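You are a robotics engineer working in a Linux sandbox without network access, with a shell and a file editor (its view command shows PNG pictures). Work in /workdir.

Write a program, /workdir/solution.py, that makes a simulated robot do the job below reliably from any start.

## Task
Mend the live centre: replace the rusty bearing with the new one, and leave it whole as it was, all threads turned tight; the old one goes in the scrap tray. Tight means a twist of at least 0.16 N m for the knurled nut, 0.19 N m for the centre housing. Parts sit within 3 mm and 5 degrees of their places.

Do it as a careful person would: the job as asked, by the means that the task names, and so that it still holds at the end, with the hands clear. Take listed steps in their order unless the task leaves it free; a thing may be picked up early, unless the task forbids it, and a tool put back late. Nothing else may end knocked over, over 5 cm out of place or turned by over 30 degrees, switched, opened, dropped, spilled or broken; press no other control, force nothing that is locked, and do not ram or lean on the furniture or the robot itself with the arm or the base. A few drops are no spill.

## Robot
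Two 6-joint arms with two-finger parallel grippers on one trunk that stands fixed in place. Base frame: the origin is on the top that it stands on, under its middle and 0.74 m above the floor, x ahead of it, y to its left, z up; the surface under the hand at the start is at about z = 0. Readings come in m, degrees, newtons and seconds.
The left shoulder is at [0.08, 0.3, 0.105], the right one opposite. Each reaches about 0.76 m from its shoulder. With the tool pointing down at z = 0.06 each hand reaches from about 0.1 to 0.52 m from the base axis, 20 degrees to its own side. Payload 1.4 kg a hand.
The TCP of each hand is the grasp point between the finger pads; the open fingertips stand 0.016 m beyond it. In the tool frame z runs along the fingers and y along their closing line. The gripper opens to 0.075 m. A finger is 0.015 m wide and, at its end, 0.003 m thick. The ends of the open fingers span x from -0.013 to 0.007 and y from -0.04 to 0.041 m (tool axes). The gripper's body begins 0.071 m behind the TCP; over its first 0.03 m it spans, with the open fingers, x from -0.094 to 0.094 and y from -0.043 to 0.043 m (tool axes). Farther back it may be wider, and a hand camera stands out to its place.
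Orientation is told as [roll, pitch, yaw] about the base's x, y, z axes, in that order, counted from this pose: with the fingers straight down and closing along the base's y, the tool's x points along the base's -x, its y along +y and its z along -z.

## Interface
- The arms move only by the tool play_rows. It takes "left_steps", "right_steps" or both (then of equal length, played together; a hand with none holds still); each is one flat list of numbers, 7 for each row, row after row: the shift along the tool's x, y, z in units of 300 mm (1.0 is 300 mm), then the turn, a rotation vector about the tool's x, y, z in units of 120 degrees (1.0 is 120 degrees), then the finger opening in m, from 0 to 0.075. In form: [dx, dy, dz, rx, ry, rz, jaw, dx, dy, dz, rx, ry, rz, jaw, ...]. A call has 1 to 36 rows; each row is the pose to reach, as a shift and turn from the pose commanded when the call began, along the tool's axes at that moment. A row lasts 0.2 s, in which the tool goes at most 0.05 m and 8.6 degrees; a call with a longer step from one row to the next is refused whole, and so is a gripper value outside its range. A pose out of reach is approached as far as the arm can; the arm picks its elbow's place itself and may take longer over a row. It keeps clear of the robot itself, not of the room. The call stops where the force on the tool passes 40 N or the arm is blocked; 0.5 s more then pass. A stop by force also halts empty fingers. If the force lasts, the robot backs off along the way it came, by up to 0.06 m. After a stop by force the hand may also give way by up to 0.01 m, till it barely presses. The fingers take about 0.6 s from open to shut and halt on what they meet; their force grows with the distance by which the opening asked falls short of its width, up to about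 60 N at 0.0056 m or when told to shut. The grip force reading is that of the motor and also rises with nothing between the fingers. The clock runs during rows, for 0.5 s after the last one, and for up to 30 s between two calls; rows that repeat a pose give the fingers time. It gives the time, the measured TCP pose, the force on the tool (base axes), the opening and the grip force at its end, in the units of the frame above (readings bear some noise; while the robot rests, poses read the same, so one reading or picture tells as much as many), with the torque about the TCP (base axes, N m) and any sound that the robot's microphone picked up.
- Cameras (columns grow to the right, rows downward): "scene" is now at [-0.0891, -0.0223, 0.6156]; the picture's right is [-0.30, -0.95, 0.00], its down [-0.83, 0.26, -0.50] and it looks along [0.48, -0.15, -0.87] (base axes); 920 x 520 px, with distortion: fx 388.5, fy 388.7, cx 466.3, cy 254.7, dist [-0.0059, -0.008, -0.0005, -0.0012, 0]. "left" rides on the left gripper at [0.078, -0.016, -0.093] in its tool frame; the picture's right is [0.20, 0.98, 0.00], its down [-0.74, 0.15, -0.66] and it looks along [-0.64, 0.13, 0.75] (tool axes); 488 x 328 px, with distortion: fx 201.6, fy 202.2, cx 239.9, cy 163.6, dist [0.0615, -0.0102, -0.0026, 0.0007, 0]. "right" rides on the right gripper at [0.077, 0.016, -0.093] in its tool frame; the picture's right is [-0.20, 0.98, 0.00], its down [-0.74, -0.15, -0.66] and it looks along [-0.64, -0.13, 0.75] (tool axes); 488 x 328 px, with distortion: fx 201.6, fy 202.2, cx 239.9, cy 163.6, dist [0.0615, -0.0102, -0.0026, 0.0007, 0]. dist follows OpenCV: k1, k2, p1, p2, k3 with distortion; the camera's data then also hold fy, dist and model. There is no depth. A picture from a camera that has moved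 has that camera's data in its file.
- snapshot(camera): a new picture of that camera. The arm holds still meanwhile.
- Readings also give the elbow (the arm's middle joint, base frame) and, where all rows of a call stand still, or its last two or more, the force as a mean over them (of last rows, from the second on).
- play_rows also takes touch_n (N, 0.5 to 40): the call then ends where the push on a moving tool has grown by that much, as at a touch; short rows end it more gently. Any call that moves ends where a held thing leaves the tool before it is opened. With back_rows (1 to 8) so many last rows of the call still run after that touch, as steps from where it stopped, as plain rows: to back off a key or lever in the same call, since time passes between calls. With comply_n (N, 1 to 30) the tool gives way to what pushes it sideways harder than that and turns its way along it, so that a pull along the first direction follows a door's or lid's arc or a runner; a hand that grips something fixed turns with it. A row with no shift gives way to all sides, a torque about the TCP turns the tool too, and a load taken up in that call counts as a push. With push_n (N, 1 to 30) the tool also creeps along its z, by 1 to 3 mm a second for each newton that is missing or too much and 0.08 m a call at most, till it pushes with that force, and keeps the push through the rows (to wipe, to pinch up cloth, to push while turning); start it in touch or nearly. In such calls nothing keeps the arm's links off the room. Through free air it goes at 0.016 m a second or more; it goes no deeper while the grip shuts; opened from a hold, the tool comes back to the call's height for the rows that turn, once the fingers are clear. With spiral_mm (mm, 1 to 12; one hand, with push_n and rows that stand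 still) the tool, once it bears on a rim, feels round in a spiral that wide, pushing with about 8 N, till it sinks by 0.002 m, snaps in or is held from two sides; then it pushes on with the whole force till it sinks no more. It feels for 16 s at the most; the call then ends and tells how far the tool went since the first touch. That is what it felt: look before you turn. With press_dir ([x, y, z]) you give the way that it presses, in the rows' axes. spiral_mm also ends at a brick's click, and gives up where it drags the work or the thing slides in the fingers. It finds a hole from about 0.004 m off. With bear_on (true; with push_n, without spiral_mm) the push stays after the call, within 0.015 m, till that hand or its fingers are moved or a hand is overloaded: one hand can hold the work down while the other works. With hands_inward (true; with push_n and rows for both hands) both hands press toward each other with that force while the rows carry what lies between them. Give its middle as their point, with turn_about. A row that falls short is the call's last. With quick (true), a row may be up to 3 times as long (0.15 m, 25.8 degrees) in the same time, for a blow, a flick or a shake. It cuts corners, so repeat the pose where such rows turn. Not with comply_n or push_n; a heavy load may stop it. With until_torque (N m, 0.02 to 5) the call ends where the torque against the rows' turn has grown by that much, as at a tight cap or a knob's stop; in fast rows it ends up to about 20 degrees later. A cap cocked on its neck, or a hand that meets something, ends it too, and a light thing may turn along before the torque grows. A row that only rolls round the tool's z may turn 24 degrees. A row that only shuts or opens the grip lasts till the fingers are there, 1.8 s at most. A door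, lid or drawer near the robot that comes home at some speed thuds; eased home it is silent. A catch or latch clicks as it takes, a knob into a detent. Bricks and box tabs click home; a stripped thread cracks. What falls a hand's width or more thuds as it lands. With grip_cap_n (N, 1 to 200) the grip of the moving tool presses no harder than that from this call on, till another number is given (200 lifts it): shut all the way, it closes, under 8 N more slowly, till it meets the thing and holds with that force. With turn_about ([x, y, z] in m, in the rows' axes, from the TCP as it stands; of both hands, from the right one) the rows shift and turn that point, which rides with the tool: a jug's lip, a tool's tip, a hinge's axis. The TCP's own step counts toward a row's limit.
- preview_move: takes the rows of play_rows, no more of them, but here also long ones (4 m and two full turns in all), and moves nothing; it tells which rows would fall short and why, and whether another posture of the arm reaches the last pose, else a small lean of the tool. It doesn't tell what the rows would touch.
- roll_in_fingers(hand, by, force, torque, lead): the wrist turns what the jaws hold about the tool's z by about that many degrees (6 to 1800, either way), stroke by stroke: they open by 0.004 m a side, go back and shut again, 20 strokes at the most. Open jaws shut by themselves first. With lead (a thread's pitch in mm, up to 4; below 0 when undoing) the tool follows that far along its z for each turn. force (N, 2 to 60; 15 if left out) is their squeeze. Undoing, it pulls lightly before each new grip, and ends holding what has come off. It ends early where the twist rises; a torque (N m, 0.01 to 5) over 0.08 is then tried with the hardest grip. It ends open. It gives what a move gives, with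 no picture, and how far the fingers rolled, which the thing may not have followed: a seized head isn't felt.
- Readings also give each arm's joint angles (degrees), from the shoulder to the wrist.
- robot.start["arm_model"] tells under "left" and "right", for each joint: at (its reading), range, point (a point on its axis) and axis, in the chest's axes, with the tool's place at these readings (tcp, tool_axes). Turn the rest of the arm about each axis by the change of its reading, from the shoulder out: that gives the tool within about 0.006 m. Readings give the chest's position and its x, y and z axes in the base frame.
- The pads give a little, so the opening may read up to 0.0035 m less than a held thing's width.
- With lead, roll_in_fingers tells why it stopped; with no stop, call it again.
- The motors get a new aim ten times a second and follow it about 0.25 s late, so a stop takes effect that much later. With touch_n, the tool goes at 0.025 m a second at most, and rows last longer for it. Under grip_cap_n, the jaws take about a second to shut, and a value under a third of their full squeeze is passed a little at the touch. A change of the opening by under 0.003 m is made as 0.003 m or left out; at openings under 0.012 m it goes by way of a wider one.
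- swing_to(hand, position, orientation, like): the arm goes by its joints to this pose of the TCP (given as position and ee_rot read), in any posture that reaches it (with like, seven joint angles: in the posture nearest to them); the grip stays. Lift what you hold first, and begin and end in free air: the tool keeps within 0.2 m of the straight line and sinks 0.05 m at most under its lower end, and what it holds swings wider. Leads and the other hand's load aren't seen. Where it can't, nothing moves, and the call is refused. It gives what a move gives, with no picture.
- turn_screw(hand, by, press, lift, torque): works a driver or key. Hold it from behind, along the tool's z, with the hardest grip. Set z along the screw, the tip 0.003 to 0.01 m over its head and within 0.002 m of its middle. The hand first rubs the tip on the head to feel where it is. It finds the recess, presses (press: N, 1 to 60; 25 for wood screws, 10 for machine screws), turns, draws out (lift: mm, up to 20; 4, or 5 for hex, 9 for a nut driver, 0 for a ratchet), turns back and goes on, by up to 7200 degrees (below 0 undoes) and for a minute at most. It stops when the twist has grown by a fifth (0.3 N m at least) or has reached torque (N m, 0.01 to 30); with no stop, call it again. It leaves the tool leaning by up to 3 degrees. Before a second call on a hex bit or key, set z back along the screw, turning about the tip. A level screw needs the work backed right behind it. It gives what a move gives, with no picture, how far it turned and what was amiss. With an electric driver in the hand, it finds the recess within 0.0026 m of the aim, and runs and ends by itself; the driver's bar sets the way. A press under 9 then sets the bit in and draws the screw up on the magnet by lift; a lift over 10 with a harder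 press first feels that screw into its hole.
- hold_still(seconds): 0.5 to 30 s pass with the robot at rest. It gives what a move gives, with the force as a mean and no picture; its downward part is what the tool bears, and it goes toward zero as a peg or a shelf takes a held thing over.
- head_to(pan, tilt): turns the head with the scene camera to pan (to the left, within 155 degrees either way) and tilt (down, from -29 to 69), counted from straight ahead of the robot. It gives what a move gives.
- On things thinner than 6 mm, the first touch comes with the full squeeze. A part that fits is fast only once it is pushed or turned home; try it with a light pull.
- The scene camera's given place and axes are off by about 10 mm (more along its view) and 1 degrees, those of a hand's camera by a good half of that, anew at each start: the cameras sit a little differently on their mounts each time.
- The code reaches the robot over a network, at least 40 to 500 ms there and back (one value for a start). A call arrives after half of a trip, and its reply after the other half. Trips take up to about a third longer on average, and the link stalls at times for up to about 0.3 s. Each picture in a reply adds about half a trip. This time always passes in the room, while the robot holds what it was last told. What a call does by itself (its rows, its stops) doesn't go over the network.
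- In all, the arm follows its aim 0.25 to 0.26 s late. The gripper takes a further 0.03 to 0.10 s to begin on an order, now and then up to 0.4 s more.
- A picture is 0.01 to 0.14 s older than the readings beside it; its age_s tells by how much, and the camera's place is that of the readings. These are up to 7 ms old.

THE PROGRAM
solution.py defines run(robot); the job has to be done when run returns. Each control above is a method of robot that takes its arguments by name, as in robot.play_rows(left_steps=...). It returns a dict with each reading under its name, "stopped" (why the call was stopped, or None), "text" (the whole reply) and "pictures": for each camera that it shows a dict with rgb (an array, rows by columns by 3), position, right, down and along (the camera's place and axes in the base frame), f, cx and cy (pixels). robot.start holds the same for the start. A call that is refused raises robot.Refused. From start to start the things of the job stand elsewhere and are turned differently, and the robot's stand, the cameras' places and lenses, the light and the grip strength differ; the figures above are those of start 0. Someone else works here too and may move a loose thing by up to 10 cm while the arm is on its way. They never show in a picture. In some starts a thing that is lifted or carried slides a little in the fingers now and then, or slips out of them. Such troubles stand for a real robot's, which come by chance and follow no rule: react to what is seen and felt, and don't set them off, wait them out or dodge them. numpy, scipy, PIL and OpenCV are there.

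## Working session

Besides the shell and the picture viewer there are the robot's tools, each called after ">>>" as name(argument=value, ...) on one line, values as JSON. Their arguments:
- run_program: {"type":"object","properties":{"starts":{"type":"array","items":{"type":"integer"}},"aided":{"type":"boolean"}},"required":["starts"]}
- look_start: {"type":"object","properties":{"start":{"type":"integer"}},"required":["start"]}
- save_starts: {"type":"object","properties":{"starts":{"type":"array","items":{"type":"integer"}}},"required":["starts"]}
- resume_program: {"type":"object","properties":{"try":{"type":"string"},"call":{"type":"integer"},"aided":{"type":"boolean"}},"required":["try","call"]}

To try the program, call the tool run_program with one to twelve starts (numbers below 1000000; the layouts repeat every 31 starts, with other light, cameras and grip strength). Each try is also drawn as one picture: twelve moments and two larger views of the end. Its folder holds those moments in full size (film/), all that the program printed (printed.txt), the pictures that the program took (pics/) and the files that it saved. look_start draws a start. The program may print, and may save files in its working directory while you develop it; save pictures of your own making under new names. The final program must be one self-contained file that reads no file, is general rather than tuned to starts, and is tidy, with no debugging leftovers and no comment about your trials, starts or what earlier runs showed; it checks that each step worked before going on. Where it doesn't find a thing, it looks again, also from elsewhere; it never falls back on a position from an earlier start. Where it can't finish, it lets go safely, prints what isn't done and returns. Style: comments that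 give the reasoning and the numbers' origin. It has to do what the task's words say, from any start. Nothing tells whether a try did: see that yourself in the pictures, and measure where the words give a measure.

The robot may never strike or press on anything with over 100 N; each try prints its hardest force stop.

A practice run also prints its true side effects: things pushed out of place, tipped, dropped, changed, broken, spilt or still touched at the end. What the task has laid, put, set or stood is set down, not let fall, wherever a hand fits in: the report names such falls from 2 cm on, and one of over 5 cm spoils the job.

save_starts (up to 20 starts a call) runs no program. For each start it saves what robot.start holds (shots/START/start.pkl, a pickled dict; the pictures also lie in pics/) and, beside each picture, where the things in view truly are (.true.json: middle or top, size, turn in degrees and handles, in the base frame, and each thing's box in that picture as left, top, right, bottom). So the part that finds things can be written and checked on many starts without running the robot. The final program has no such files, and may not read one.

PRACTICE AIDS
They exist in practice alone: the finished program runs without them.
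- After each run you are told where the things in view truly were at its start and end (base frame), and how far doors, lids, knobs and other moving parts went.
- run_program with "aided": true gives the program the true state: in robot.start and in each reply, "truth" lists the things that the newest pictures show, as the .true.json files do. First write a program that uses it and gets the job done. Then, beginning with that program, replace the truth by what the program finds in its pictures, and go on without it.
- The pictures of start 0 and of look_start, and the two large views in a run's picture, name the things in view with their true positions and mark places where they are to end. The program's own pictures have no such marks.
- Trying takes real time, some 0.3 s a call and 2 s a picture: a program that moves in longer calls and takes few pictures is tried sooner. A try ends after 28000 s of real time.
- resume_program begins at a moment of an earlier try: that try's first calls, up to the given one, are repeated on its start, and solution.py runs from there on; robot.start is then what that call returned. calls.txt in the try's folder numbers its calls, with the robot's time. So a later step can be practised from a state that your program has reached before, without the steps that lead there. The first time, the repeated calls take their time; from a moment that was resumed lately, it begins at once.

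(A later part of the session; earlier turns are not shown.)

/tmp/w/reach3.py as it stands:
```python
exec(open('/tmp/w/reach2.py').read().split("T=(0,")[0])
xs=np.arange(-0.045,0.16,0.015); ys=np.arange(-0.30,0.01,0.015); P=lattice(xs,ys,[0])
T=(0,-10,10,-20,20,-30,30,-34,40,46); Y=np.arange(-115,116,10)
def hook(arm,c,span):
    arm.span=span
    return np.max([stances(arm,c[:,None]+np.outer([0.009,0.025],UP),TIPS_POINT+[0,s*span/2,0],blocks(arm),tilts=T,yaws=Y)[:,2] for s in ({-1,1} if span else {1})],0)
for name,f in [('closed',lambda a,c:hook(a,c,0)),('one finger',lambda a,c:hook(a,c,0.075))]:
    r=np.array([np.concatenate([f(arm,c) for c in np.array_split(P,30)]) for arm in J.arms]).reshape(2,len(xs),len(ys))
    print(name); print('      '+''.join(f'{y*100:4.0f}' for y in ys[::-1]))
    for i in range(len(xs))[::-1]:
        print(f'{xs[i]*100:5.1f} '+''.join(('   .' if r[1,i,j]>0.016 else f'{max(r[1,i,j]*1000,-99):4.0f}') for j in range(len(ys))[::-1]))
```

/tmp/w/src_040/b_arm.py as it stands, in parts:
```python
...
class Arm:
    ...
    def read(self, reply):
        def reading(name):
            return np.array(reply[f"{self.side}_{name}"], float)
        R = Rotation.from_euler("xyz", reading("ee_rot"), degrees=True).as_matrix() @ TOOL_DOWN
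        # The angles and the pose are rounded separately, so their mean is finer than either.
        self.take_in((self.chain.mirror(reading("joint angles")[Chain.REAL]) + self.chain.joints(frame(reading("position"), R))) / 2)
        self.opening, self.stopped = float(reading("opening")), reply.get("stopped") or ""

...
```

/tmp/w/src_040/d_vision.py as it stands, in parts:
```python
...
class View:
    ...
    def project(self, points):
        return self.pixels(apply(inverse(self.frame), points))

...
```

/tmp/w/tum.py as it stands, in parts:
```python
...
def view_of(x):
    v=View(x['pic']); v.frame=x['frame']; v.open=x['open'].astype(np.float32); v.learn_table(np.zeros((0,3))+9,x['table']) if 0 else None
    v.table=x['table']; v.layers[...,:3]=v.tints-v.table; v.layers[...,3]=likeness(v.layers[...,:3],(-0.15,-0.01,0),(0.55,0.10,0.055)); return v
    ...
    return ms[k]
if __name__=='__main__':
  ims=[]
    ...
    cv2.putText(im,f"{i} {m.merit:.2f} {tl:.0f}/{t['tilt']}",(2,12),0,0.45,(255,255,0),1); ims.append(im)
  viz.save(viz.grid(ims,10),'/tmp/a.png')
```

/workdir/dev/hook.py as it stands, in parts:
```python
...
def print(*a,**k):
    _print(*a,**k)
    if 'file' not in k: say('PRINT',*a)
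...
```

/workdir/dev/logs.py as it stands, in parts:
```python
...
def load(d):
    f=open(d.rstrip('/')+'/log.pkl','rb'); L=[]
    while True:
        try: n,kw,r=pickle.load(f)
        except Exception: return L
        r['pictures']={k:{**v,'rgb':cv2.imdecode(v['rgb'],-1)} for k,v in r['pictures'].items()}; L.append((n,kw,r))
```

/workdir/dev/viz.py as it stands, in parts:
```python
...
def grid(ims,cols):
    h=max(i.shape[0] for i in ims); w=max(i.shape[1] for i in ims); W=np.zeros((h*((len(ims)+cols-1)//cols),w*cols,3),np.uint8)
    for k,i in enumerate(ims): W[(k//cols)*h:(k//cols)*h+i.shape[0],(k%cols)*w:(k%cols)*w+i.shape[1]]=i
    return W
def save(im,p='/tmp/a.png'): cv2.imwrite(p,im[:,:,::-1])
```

```bash
cd /workdir; python3 /tmp/w/l4.py 0.029 -0.181; python3 /tmp/w/reach3.py; python3 - <<'E'
import json,glob
for k in range(31):
    f=glob.glob(f'/workdir/shots/{k}/**/*scene*.true.json',recursive=True)
    T=json.load(open(f[0])); T=T if isinstance(T,list) else T.get('things',T)
    d={t['name']:t.get('centre') for t in T}
    print(k,d.get('new bearing'),d.get('centre housing'),d.get('scrap tray'))
E
```

```text
right bearing 104.64635097195975
      -40 -34 -30 -20 -10   0  10  20  30  40  46   | -40 -34 -30 -20 -10   0  10  20  30  40  46
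 -115 -28 -36 -32 -32 -30 -24 -27 -99 -99 -99 -99   | -24 -31 -29 -28 -28 -23 -23 -99 -99 -99 -99
 -105 -35 -30 -23 -24 -29 -24 -20 -21 -99 -99 -99   | -30 -23 -21 -20 -25 -24 -19 -17 -99 -99 -99
  -95 -22 -22 -23 -21 -22 -23 -20 -17 -99 -99 -99   | -20 -20 -20 -18 -18 -19 -19 -16 -99 -99 -99
  -85 -17 -19 -20 -21 -20 -17 -19 -17 -17 -99 -99   | -15 -14 -16 -16 -16 -14 -16 -16 -15 -99 -99
  -75 -12 -11 -12 -17 -21 -18 -19 -17 -17 -99 -99   |  -8  -7  -7 -11 -16 -15 -13 -15 -16 -99 -99
  -65  -9  -5  -6 -11 -17 -23 -19 -18 -20 -19 -99   |  -7  -1  -1  -6 -11 -17 -15 -13 -14 -16 -99
  -55  -9  -2  -3  -6 -12 -18 -25 -21 -17 -19 -20   |  -7   1   2  -1  -6 -13 -19 -16 -14 -17 -19
  -45  -9   1   1  -3  -7 -13 -21 -28 -26 -23 -21   |  -7   1   4   2  -1  -8 -15 -22 -21 -20 -20
  -35  -9   0   0   1  -3  -7 -15 -23 -30 -33 -31   |  -7   2   0   1   2  -2 -10 -18 -25 -28 -29
  -25 -19 -16 -13  -5   1  -3  -8 -16 -24 -30 -31   | -15 -11  -9   1   5   2  -4 -12 -19 -26 -27
  -15 -40 -40 -39 -25  -3  -9 -25 -26 -23 -23 -23   | -38 -37 -34 -18   1  -4 -20 -22 -20 -19 -20
   -5 -40 -40 -40 -40 -11 -20 -41 -47 -43 -26 -99   | -40 -40 -40 -34  -9 -16 -36 -42 -37 -22 -99
    5 -40 -40 -40 -40 -18 -37 -45 -52 -47 -25 -99   | -40 -40 -40 -35 -17 -33 -40 -48 -41 -24 -99
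   15 -40 -40 -40 -31 -16 -29 -44 -48 -34 -21 -20   | -40 -40 -40 -26 -14 -26 -41 -43 -30 -18 -18
   25 -40 -39 -34 -19 -16 -32 -39 -36 -23 -19 -20   | -40 -34 -29 -14 -12 -27 -36 -31 -19 -15 -20
   35 -25 -20 -17  -5 -12 -16 -22 -16 -14 -19 -22   | -19 -15 -11  -3  -8 -12 -18 -11 -11 -17 -20
   45  -9   1   4   2  -1  -4  -7 -10 -14 -22 -29   |  -7   3   7   4   0  -2  -5  -7 -12 -20 -26
   55  -9   1   2  -2  -6 -10 -13 -16 -22 -28 -31   |  -7   1   6   3  -1  -5  -8 -11 -17 -24 -27
   65  -9  -2  -3  -8 -12 -13 -15 -23 -31 -33 -99   |  -7  -1   1  -3  -7  -8 -12 -19 -27 -29 -99
   75  -9  -6  -8 -11 -11 -15 -23 -27 -27 -99 -99   |  -7  -3  -5  -7  -7 -11 -19 -23 -23 -99 -99
   85  -9 -10 -10  -9 -13 -22 -23 -21 -20 -99 -99   |  -7  -6  -6  -6  -9 -18 -18 -17 -16 -99 -99
   95  -9  -8  -9 -12 -21 -21 -18 -16 -99 -99 -99   |  -8  -6  -6  -7 -16 -15 -14 -14 -99 -99 -99
  105 -13 -15 -16 -20 -20 -16 -15 -99 -99 -99 -99   | -11 -10 -11 -15 -15 -15 -15 -15 -99 -99 -99
  115 -20 -19 -20 -21 -16 -15 -20 -99 -99 -99 -99   | -15 -16 -17 -16 -15 -15 -15 -99 -99 -99 -99
left bearing -93.69942175276633
      -40 -34 -30 -20 -10   0  10  20  30  40  46   | -40 -34 -30 -20 -10   0  10  20  30  40  46
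 -115 -40 -40 -40 -26  -5  -8 -23 -99 -99 -99 -99   | -40 -40 -40 -22  -3  -4 -18 -99 -99 -99 -99
 -105 -40 -40 -40 -26  -7 -14 -25 -99 -99 -99 -99   | -40 -40 -38 -23  -7  -9 -20 -99 -99 -99 -99
  -95 -40 -40 -40 -26 -16 -22 -27 -32 -99 -99 -99   | -40 -40 -40 -21 -12 -17 -22 -28 -99 -99 -99
  -85 -99 -99 -99 -99 -29 -29 -29 -28 -26 -26 -25   | -99 -99 -99 -99 -25 -25 -25 -24 -22 -22 -22
  -75 -99 -99 -99 -99 -99 -37 -31 -24 -19 -19 -20   | -99 -99 -99 -99 -99 -32 -26 -20 -15 -17 -20
  -65 -99 -99 -99 -99 -99 -99 -32 -20 -17 -19 -19   | -99 -99 -99 -99 -99 -39 -27 -16 -15 -16 -15
  -55 -99 -99 -99 -99 -99 -99 -34 -17 -17 -16 -13   | -99 -99 -99 -99 -99 -99 -28 -16 -15 -12 -11
  -45 -99 -99 -99 -99 -99 -99 -35 -17 -16 -13 -17   | -99 -99 -99 -99 -99 -99 -30 -16 -13  -9 -13
  -35 -99 -99 -99 -99 -99 -99 -36 -23 -15 -20 -18   | -99 -99 -99 -99 -99 -99 -31 -18 -10 -15 -15
  -25 -99 -99 -99 -99 -99 -99 -37 -25 -23 -20 -16   | -99 -99 -99 -99 -99 -99 -32 -20 -18 -16 -12
  -15 -99 -99 -99 -99 -99 -99 -38 -28 -25 -17 -11   | -99 -99 -99 -99 -99 -99 -33 -23 -21 -12  -7
   -5 -99 -99 -99 -99 -99 -99 -38 -28 -20 -17 -18   | -99 -99 -99 -99 -99 -99 -34 -24 -16 -14 -14
    5 -99 -99 -99 -99 -99 -99 -39 -22 -14 -18 -18   | -99 -99 -99 -99 -99 -99 -35 -18 -10 -18 -18
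   15 -99 -99 -99 -99 -99 -99 -38 -14  -7 -18 -18   | -99 -99 -99 -99 -99 -99 -34 -10  -7 -17 -18
   25 -99 -99 -99 -99 -99 -99 -38  -6   0  -2  -7   | -99 -99 -99 -99 -99 -99 -33  -3   0   0  -4
   35 -99 -99 -99 -99 -99 -99 -37 -12   1  -1 -11   | -99 -99 -99 -99 -99 -99 -32  -8   5   3  -7
   45 -99 -99 -99 -99 -99 -99 -36 -14  -2  -6 -20   | -99 -99 -99 -99 -99 -99 -31 -11   2  -2 -16
   55 -99 -99 -99 -99 -99 -99 -37 -21  -6  -3 -20   | -99 -99 -99 -99 -99 -99 -32 -17  -2  -1 -17
   65 -99 -99 -99 -99 -99 -99 -34 -25 -15 -11 -23   | -99 -99 -99 -99 -99 -40 -29 -21 -10  -9 -18
   75 -99 -99 -99 -99 -99 -40 -34 -31 -23 -15 -26   | -99 -99 -99 -99 -99 -37 -29 -26 -19 -13 -23
   85 -99 -99 -99 -99 -30 -34 -30 -26 -25 -20 -30   | -99 -99 -99 -99 -29 -29 -26 -22 -20 -18 -25
   95 -26 -26 -23 -25 -28 -26 -29 -29 -99 -99 -99   | -22 -22 -22 -21 -24 -24 -25 -25 -99 -99 -99
  105 -21 -22 -22 -22 -20 -22 -27 -99 -99 -99 -99   | -20 -20 -19 -17 -16 -18 -22 -99 -99 -99 -99
  115 -16 -18 -19 -21 -20 -18 -25 -99 -99 -99 -99   | -13 -13 -14 -16 -16 -13 -20 -99 -99 -99 -99
closed
         0  -1  -3  -4  -6  -7  -9 -10 -12 -13 -15 -16 -18 -19 -21 -22 -24 -25 -27 -28 -30
 15.0    .   .   .   .   .   .   .   .   .   .   .   .   .   .   .   .   .   .   .   .   .
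 13.5    .   .   .   .   .   .   .   .   .   .   .   .   .   .   .   .   .   .  12  14  12
 12.0    .   .   .   .   .   .   .   .   .   .   .   .   .   .  16  16  15  12   8   4   3
 10.5    .   .   .   .   .   .   .   .   .   .   .   .  11   8   7   7   7   5  -2  -7  -9
  9.0    .   .   .   .   .   .   .   .   .   .   .   .  14   2  -7  -8  -8  -8 -11 -17 -19
  7.5    9  10  12   .   .   .   .   .   .   .   .   .  14   2 -13 -22 -23 -23 -23 -25 -30
  6.0   -4  -1  11   9  15   .   .   .   .   .   .   .  14   2 -13 -28 -28 -32 -32 -32 -33
  4.5   -6  -6   0  11  11   .   .   .   .   .   .   .  14   1 -13 -22 -24 -30 -35 -33 -30
  3.0  -15 -10  -6   0  10  11   .   .   .   .   .   .  10   1  -7  -9 -16 -22 -20 -20 -21
  1.5  -16 -15 -14  -5   9  11   .   .   .   .   .   .  11   8   6   0  -4  -6 -10  -8  -9
  0.0  -18 -20 -15  -6   7  11   .   .   .   .   .   .  15  12  11   7   3   6   4   4   2
 -1.5  -18 -15 -11  -6   9  13   .   .   .   .   .   .   .   .   .  12  12  16  12  14  12
 -3.0  -19 -18  -6  -0  10   .   .   .   .   .   .   .   .   .   .   .   .   .   .   .   .
 -4.5  -19 -18  -6   6  15   .   .   .   .   .   .   .   .   .   .   .   .   .   .   .   .
one finger
         0  -1  -3  -4  -6  -7  -9 -10 -12 -13 -15 -16 -18 -19 -21 -22 -24 -25 -27 -28 -30
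 15.0    .   .   .   .   .   .   .   .   .   .   .   .   .   .   .   .   .   .   .   .   .
 13.5    .   .   .   .   .   .   .   .   .   .   .   .   .   .   .   .   .   .   .   .  16
 12.0    .   .   .   .   .   .   .   .   .   .   .   .   .   .  15   .  16  16  14  11   9
 10.5    .   .   .   .   .   .   .   .   .   .   .   .   .   9   6   6   6   7   5   1  -0
  9.0    .   .   .   .   .   .   .   .   .   .   .   .  13   3  -6  -6  -6  -6  -7  -8  -9
  7.5   11  14   .   .   .   .   .   .   .   .   .   .  15   3  -9 -18 -16 -15 -20 -17 -21
  6.0   -3   0  11   .   .   .   .   .   .   .   .  13  14   3  -9 -20 -21 -24 -27 -29 -32
  4.5   -6  -6  -0  11  11   .   .   .   .   .   .  11  11   3  -9 -16 -16 -19 -22 -19 -21
  3.0  -15 -10  -6   1  12   .   .   .   .   .   .  12   9   3  -6  -6  -6  -8 -10 -10 -12
  1.5  -15 -15 -15  -5   9  15   .   .   .   .   .  14  14   8   7   8   7   4   4   2  -1
  0.0  -15 -15 -15  -7   7  13  13  16   .   .   .   .   .  13  12  13  15  13  10  11   8
 -1.5  -15 -15 -10  -5   9  15   .   .   .   .   .   .   .   .   .   .   .   .   .   .  12
 -3.0  -16 -13  -6   0  10   .   .   .   .   .   .   .   .   .   .   .   .   .   .   .   .
 -4.5  -16 -12  -1   8  15   .   .   .   .   .   .   .   .   .   .   .   .   .   .   .   .
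0 [0.106, 0.034, 0.006] [0.14, -0.16, 0.124] [0.15, -0.49, 0.013]
1 [0.225, 0.278, 0.006] [0.19, 0.19, 0.124] [0.2, -0.14, 0.013]
2 [0.187, 0.076, 0.006] [0.19, -0.11, 0.124] [0.2, -0.44, 0.013]
3 [0.205, 0.2, 0.006] [0.19, 0.09, 0.124] [0.2, -0.24, 0.013]
4 [0.029, -0.181, 0.006] [0.212, -0.156, 0.124] [0.453, -0.382, 0.013]
5 [0.175, 0.037, 0.006] [0.19, -0.21, 0.124] [0.2, -0.54, 0.013]
6 [0.019, -0.16, 0.006] [0.212, -0.156, 0.124] [0.453, -0.382, 0.013]
7 [0.144, -0.199, 0.006] [0.212, -0.156, 0.124] [0.453, -0.382, 0.013]
8 [0.136, 0.23, 0.006] [0.19, 0.09, 0.124] [0.2, -0.24, 0.013]
9 [0.135, 0.129, 0.006] [0.19, -0.06, 0.124] [0.2, -0.39, 0.013]
10 [0.112, -0.075, 0.006] [0.14, -0.16, 0.124] [0.15, -0.49, 0.013]
11 [0.157, -0.045, 0.006] [0.14, -0.16, 0.124] [0.15, -0.49, 0.013]
12 [0.287, -0.085, 0.006] [0.19, -0.16, 0.124] [0.2, -0.49, 0.013]
13 [0.259, -0.177, 0.006] [0.19, -0.21, 0.124] [0.2, -0.54, 0.013]
14 [0.081, 0.091, 0.006] [0.19, 0.09, 0.124] [0.2, -0.24, 0.013]
15 [0.174, -0.03, 0.006] [0.14, -0.11, 0.124] [0.15, -0.44, 0.013]
16 [0.227, 0.175, 0.006] [0.19, -0.06, 0.124] [0.2, -0.39, 0.013]
17 [0.226, -0.168, 0.006] [0.14, -0.16, 0.124] [0.15, -0.49, 0.013]
18 [0.125, 0.155, 0.006] [0.19, -0.06, 0.124] [0.2, -0.39, 0.013]
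19 [0.01, -0.108, 0.006] [0.212, -0.156, 0.124] [0.453, -0.382, 0.013]
20 [0.302, 0.153, 0.006] [0.19, 0.19, 0.124] [0.2, -0.14, 0.013]
21 [0.19, 0.204, 0.006] [0.19, 0.09, 0.124] [0.2, -0.24, 0.013]
22 [0.137, 0.081, 0.006] [0.19, 0.19, 0.124] [0.2, -0.14, 0.013]
23 None [0.14, -0.16, 0.124] [0.15, -0.49, 0.013]
24 [0.238, 0.222, 0.006] [0.19, -0.11, 0.124] [0.2, -0.44, 0.013]
25 [0.209, 0.073, 0.006] [0.19, -0.11, 0.124] [0.2, -0.44, 0.013]
26 [0.132, 0.174, 0.006] [0.19, 0.09, 0.124] [0.2, -0.24, 0.013]
27 [0.167, 0.083, 0.006] [0.19, -0.11, 0.124] [0.2, -0.44, 0.013]
28 [0.074, 0.163, 0.006] [0.19, 0.09, 0.124] [0.2, -0.24, 0.013]
29 [0.198, 0.084, 0.006] [0.19, -0.11, 0.124] [0.2, -0.44, 0.013]
30 [0.066, -0.137, 0.006] [0.141, -0.085, 0.124] [0.382, -0.311, 0.013]
```

```bash
cd /workdir; grep -c "spy centre housing" runs/03[0-27]_*/out.txt | grep -v ":0"; grep "loose centre housing \[0\.[0-5]" runs/03[27]_*/out.txt | cut -c1-170; cat > /tmp/w/h.py <<'E'
exec(open('/tmp/w/tum.py').read().split('if __name__')[0])
ims=[]
for i,x in enumerate(D):
    t=x['truth']
    if 'hous' not in x['name'] or not t or t['tilt']==0: continue
    v=view_of(x); p=v.project(np.array([t['centre']]))[0]; n=200 if x['cam']=='hand' else 110
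    im=cv2.resize(cv2.getRectSubPix(x['pic']['rgb'],(n,n),tuple(map(float,p))),(300,300),interpolation=cv2.INTER_CUBIC); cv2.putText(im,f"{i} {x['run']}",(2,12),0,0.45,(255,255,0),1); ims.append(im)
viz.save(viz.grid(ims,6),'/tmp/a.png')
E
python3 /tmp/w/h.py
```

```text
runs/030_start67/out.txt:1
runs/030_start68/out.txt:118
runs/030_start70/out.txt:1
runs/030_start77/out.txt:2
runs/031_start50/out.txt:6
runs/031_start61/out.txt:15
runs/032_start101/out.txt:  loose centre housing [0.58: o0.58 c0.75 t0.82] [0.2395, 0.4205, 0.0012, 0.0] off [-0.1  -0.81  0.75] tint [-1.21 -0.06 -0.02]
runs/032_start102/out.txt:  loose centre housing [0.53: o0.53 c0.55 t0.67] [0.1612, -0.5371, 0.0002, -0.0] off [-1.65  2.21 -2.78] tint [-0.63  0.01 -0.03]
runs/037_start55/out.txt:  loose centre housing [0.56: o0.56 c0.80 t0.86] [0.1466, -0.5968, 0.0012, -0.0] off [-1.02 -1.31  0.58] tint [-1.18 -0.07 -0.03]
```

View /tmp/a.png

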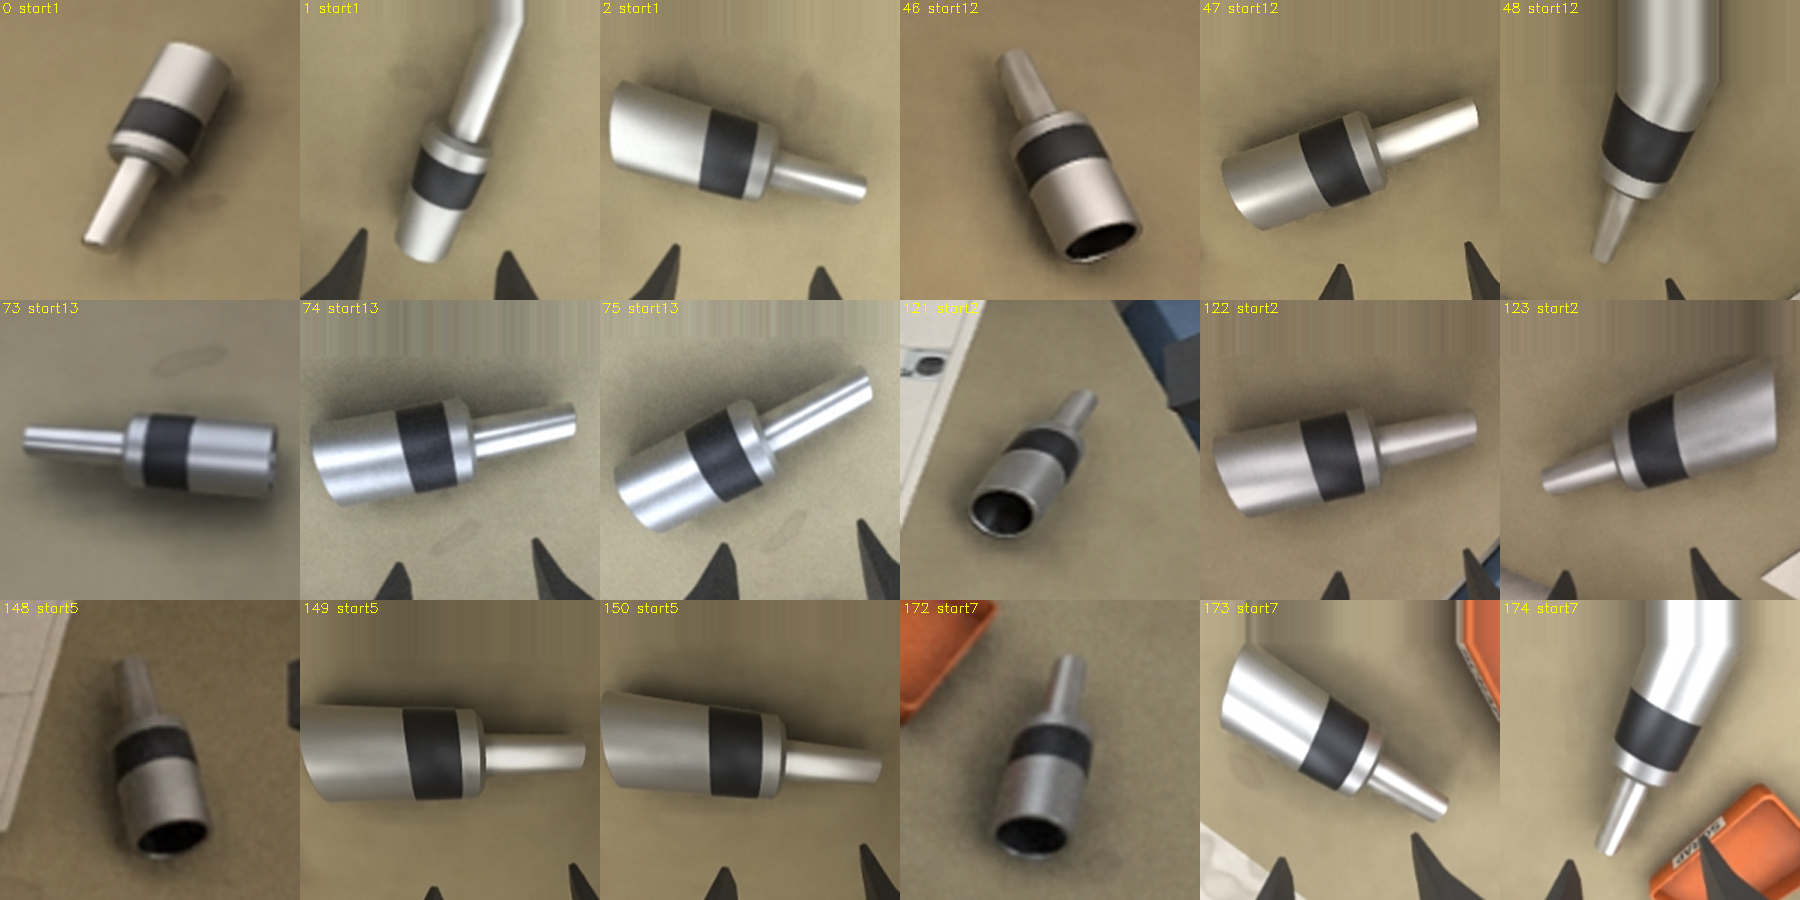

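```bash
cd /workdir; cat runs/03[0-27]_*/out.txt runs/040*/out.txt | grep "  fingers" | sed -E 's/.*o([0-9.]+) c([0-9.-]+).*/\1/' | sort -n | head -12 | tr '\n' ' '; echo; cat runs/03[0-27]_*/out.txt runs/040*/out.txt | grep "  feet" | sed -E 's/.*\[([0-9.-]+): .*/\1/' | sort -n | head -22 | tr '\n' ' '; echo; cat runs/03[0-27]_*/out.txt | grep -c "  feet"; grep -h "stance yaw_rel" runs/03[27]_*/out.txt | awk '{print $NF}' | sort -n | uniq -c | head -24 | tr '\n' ' '; echo; grep -h PRINT runs/03[27]_*/out.txt | sed -E 's/[0-9]+ mm/N mm/' | sort | uniq -c | sort -rn | head -50
```

```text
0.64 0.64 0.64 0.77 0.79 0.79 0.79 0.80 0.82 0.86 0.88 0.88 
0.77 0.85 0.85 0.86 0.86 0.87 0.89 0.89 0.90 0.90 0.92 0.93 0.94 0.94 0.94 0.95 0.95 0.95 0.95 0.95 0.95 0.95 
1028
     49 -1000       9 -16      15 -13      17 -12      19 -10      18 -6       4 -5       2 -4       2 -3       1 -2       2 -1       1 0       3 1       2 2       1 3       1 5       1 6       1 7       2 8       2 9       8 10      16 11      13 12      10 13 
     79 PRINT Looking for the brass spacer.
     53 PRINT New bearing: the hand has no room there; trying again.
     28 PRINT Knurled nut: the hand has no room there; trying again.
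     24 PRINT New bearing: the arm would meet the robot's own body; trying again.
     19 PRINT Brass spacer: it is not where it seemed to be; trying again.
     15 PRINT The live centre is mended.
     15 PRINT The knurled nut is tight.
     15 PRINT The centre housing is tight.
     13 PRINT The knurled nut did not go on; trying again.
      8 PRINT The new bearing did not go on; trying again.
      8 PRINT New bearing: the fixture does not show in the hand camera; trying again.
      6 PRINT Not done: the new bearing would not go where it belongs.
      4 PRINT New bearing: the arm was stopped on its way; trying again.
      3 PRINT The distance ring did not go on; trying again.
      3 PRINT Knurled nut: the knurled nut slipped out; trying again.
      2 PRINT The brass spacer did not go on; trying again.
      2 PRINT Not done: the knurled nut would not go where it belongs.
      2 PRINT New bearing: the fingers shut to N mm, which is not its width; trying again.
      2 PRINT Looking for the new bearing.
      2 PRINT Centre housing: the arm would meet the robot's own body; trying again.
      2 PRINT Brass spacer: the brass spacer slipped out; trying again.
      1 PRINT The centre housing did not go on; trying again.
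      1 PRINT Rusty bearing: the rusty bearing slipped out; trying again.
      1 PRINT Rusty bearing: the fixture does not show in the hand camera; trying again.
      1 PRINT Not done: the brass spacer would not go where it belongs.
      1 PRINT New bearing: the new bearing slipped out; trying again.
      1 PRINT New bearing: it does not come off; trying again.
      1 PRINT New bearing: a finger came down on something; trying again.
      1 PRINT Looking for the knurled nut.
      1 PRINT Brass spacer: the fingers shut to N mm, which is not its width; trying again.
      1 PRINT Brass spacer: the brass spacer is not to be found; trying again.
```

```bash
cd /workdir; grep "  fingers.*o0.[67]" runs/03[0-27]_*/out.txt runs/040*/out.txt | cut -c1-170; for s in 35 66 97; do grep -n "stance\|PRINT\|would meet" runs/037_start$s/out.txt | sed -n '/New bearing/,$p' | head -12 | cut -c1-250; done; grep -l "New bearing: the fixture does not show\|Rusty bearing: the fixture does not\|New bearing: it does not come off" runs/03[27]*/out.txt
```

```text
runs/030_start75/out.txt:  fingers right [0.79: o0.79 c0.81 t1.00] [0.0014, 0.0021, -0.0052, -0.0014, -0.0008, 0.0009]
runs/031_start35/out.txt:  fingers left [0.64: o0.64 c0.90 t1.00] [0.0026, -0.0008, 0.0022, 0.0101, -0.0088, -0.0153]
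runs/031_start75/out.txt:  fingers right [0.79: o0.79 c0.81 t1.00] [0.0014, 0.0021, -0.0052, -0.0014, -0.0008, 0.0009]
runs/032_start104/out.txt:  fingers right [0.77: o0.77 c0.85 t1.00] [-0.0054, -0.0004, -0.0091, -0.0011, -0.0, 0.0077]
runs/032_start35/out.txt:  fingers left [0.64: o0.64 c0.90 t1.00] [0.0026, -0.0008, 0.0022, 0.0101, -0.0088, -0.0153]
runs/032_start75/out.txt:  fingers right [0.79: o0.79 c0.81 t1.00] [0.0014, 0.0021, -0.0052, -0.0014, -0.0008, 0.0009]
runs/037_start35/out.txt:  fingers left [0.64: o0.64 c0.90 t1.00] [0.0026, -0.0008, 0.0022, 0.0101, -0.0088, -0.0153]
399:PRINT New bearing: the arm would meet the robot's own body; trying again.
408:  stance yaw_rel -30 tilt -30 room -2
410:    #194 t=336.5 play_ r n=10 p=[41.9, -172.4, 78.1] e=[-2.7, 28.8, 73.5] F=[0.7, 0.3, 0.9] Tz=-0.05 o=0.0529 g=0.0 ["right hand out of reach, approached as far as the arm can: row 8 (row 8: the arm would meet the robot's body; short by 0.017 m a
411:PRINT New bearing: the arm would meet the robot's own body; trying again.
418:  stance yaw_rel -25 tilt -20 room -6
419:    #199 t=341.7 play_ r n=8 p=[44.0, -180.4, 78.8] e=[-2.6, 20.8, 79.2] F=[0.9, 0.5, 0.5] Tz=0.01 o=0.0529 g=0.1 ["right hand out of reach, approached as far as the arm can: row 5 (row 5: the arm would meet the robot's body; short by 0.005 m and
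420:PRINT New bearing: the arm would meet the robot's own body; trying again.
427:  stance yaw_rel 40 tilt -30 room -10
428:    #204 t=350.1 play_ r n=20 p=[27.5, -169.6, 70.7] e=[-2.2, 30.3, 150.3] F=[-0.3, -0.3, 1.3] Tz=0.08 o=0.0529 g=0.1 ["right hand out of reach, approached as far as the arm can: row 18 (row 18: the arm would meet the robot's body; short by 0.016
429:PRINT New bearing: the arm would meet the robot's own body; trying again.
432:    #206 t=351.7 play_ r n=3 p=[26.6, -169.2, 70.5] e=[-2.5, 30.2, 150.3] F=[0.2, 0.7, -0.1] Tz=0.01 o=0.0529 g=0.0 ["right hand out of reach, approached as far as the arm can: row 1 (row 1: the arm would meet the robot's body; short by 0.004 m a
436:  stance yaw_rel 35 tilt -20 room -12
397:PRINT New bearing: the arm would meet the robot's own body; trying again.
402:    #189 t=352.2 play_ r n=2 p=[42.3, -174.3, 45.5] e=[-2.3, 8.9, 79.9] F=[0.6, 0.7, 0.1] Tz=-0.03 o=0.0558 g=0.0 ["right hand out of reach, approached as far as the arm can: row 1 (row 1: the arm would meet the robot's body; short by 0.023 m and
403:PRINT New bearing: the arm would meet the robot's own body; trying again.
408:    #191 t=354.6 play_ r n=2 p=[42.8, -174.1, 45.3] e=[-2.1, 8.9, 80.5] F=[-0.1, 1.0, 1.2] Tz=-0.05 o=0.0558 g=0.1 ["right hand out of reach, approached as far as the arm can: row 1 (row 1: the arm would meet the robot's body; short by 0.023 m an
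409:PRINT New bearing: the arm would meet the robot's own body; trying again.
418:  stance yaw_rel -30 tilt -30 room -5
420:    #196 t=362.3 play_ r n=13 p=[44.9, -166.7, 75.7] e=[-2.6, 27.7, 69.7] F=[0.3, -0.4, 2.0] Tz=-0.02 o=0.0528 g=0.0 ["right hand out of reach, approached as far as the arm can: row 11 (row 11: the arm would meet the robot's body; short by 0.016 
421:PRINT New bearing: the arm would meet the robot's own body; trying again.
428:  stance yaw_rel -25 tilt -20 room -6
429:    #201 t=368.0 play_ r n=8 p=[43.7, -179.6, 78.7] e=[-2.8, 21.0, 78.5] F=[0.7, 0.7, 0.6] Tz=-0.05 o=0.0528 g=0.1 ["right hand out of reach, approached as far as the arm can: row 5 (row 5: the arm would meet the robot's body; short by 0.003 m an
430:PRINT New bearing: the arm would meet the robot's own body; trying again.
437:  stance yaw_rel 40 tilt -34 room -10
414:PRINT New bearing: the arm would meet the robot's own body; trying again.
421:  stance yaw_rel -35 tilt -30 room 1
422:    #207 t=436.3 play_ r n=9 p=[40.8, -174.2, 79.8] e=[-2.9, 29.6, 69.8] F=[-1.1, 0.0, 1.5] Tz=0.0 o=0.0528 g=0.0 ["right hand out of reach, approached as far as the arm can: row 6 (row 6: the arm would meet the robot's body; short by 0.009 m and
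423:PRINT New bearing: the arm would meet the robot's own body; trying again.
430:  stance yaw_rel -30 tilt -20 room -4
431:    #212 t=443.6 play_ r n=8 p=[41.4, -177.4, 78.7] e=[-2.6, 20.7, 74.9] F=[1.4, 1.0, 1.7] Tz=-0.01 o=0.0528 g=0.1 ["right hand out of reach, approached as far as the arm can: row 5 (row 5: the arm would meet the robot's body; short by 0.006 m an
432:PRINT New bearing: the arm would meet the robot's own body; trying again.
439:  stance yaw_rel -25 tilt 0 room -12
440:PRINT New bearing: the hand has no room there; trying again.
446:  stance yaw_rel -25 tilt 0 room -12
447:PRINT New bearing: the hand has no room there; trying again.
453:  stance yaw_rel -25 tilt 0 room -12
runs/032_start101/out.txt
runs/037_start99/out.txt
```

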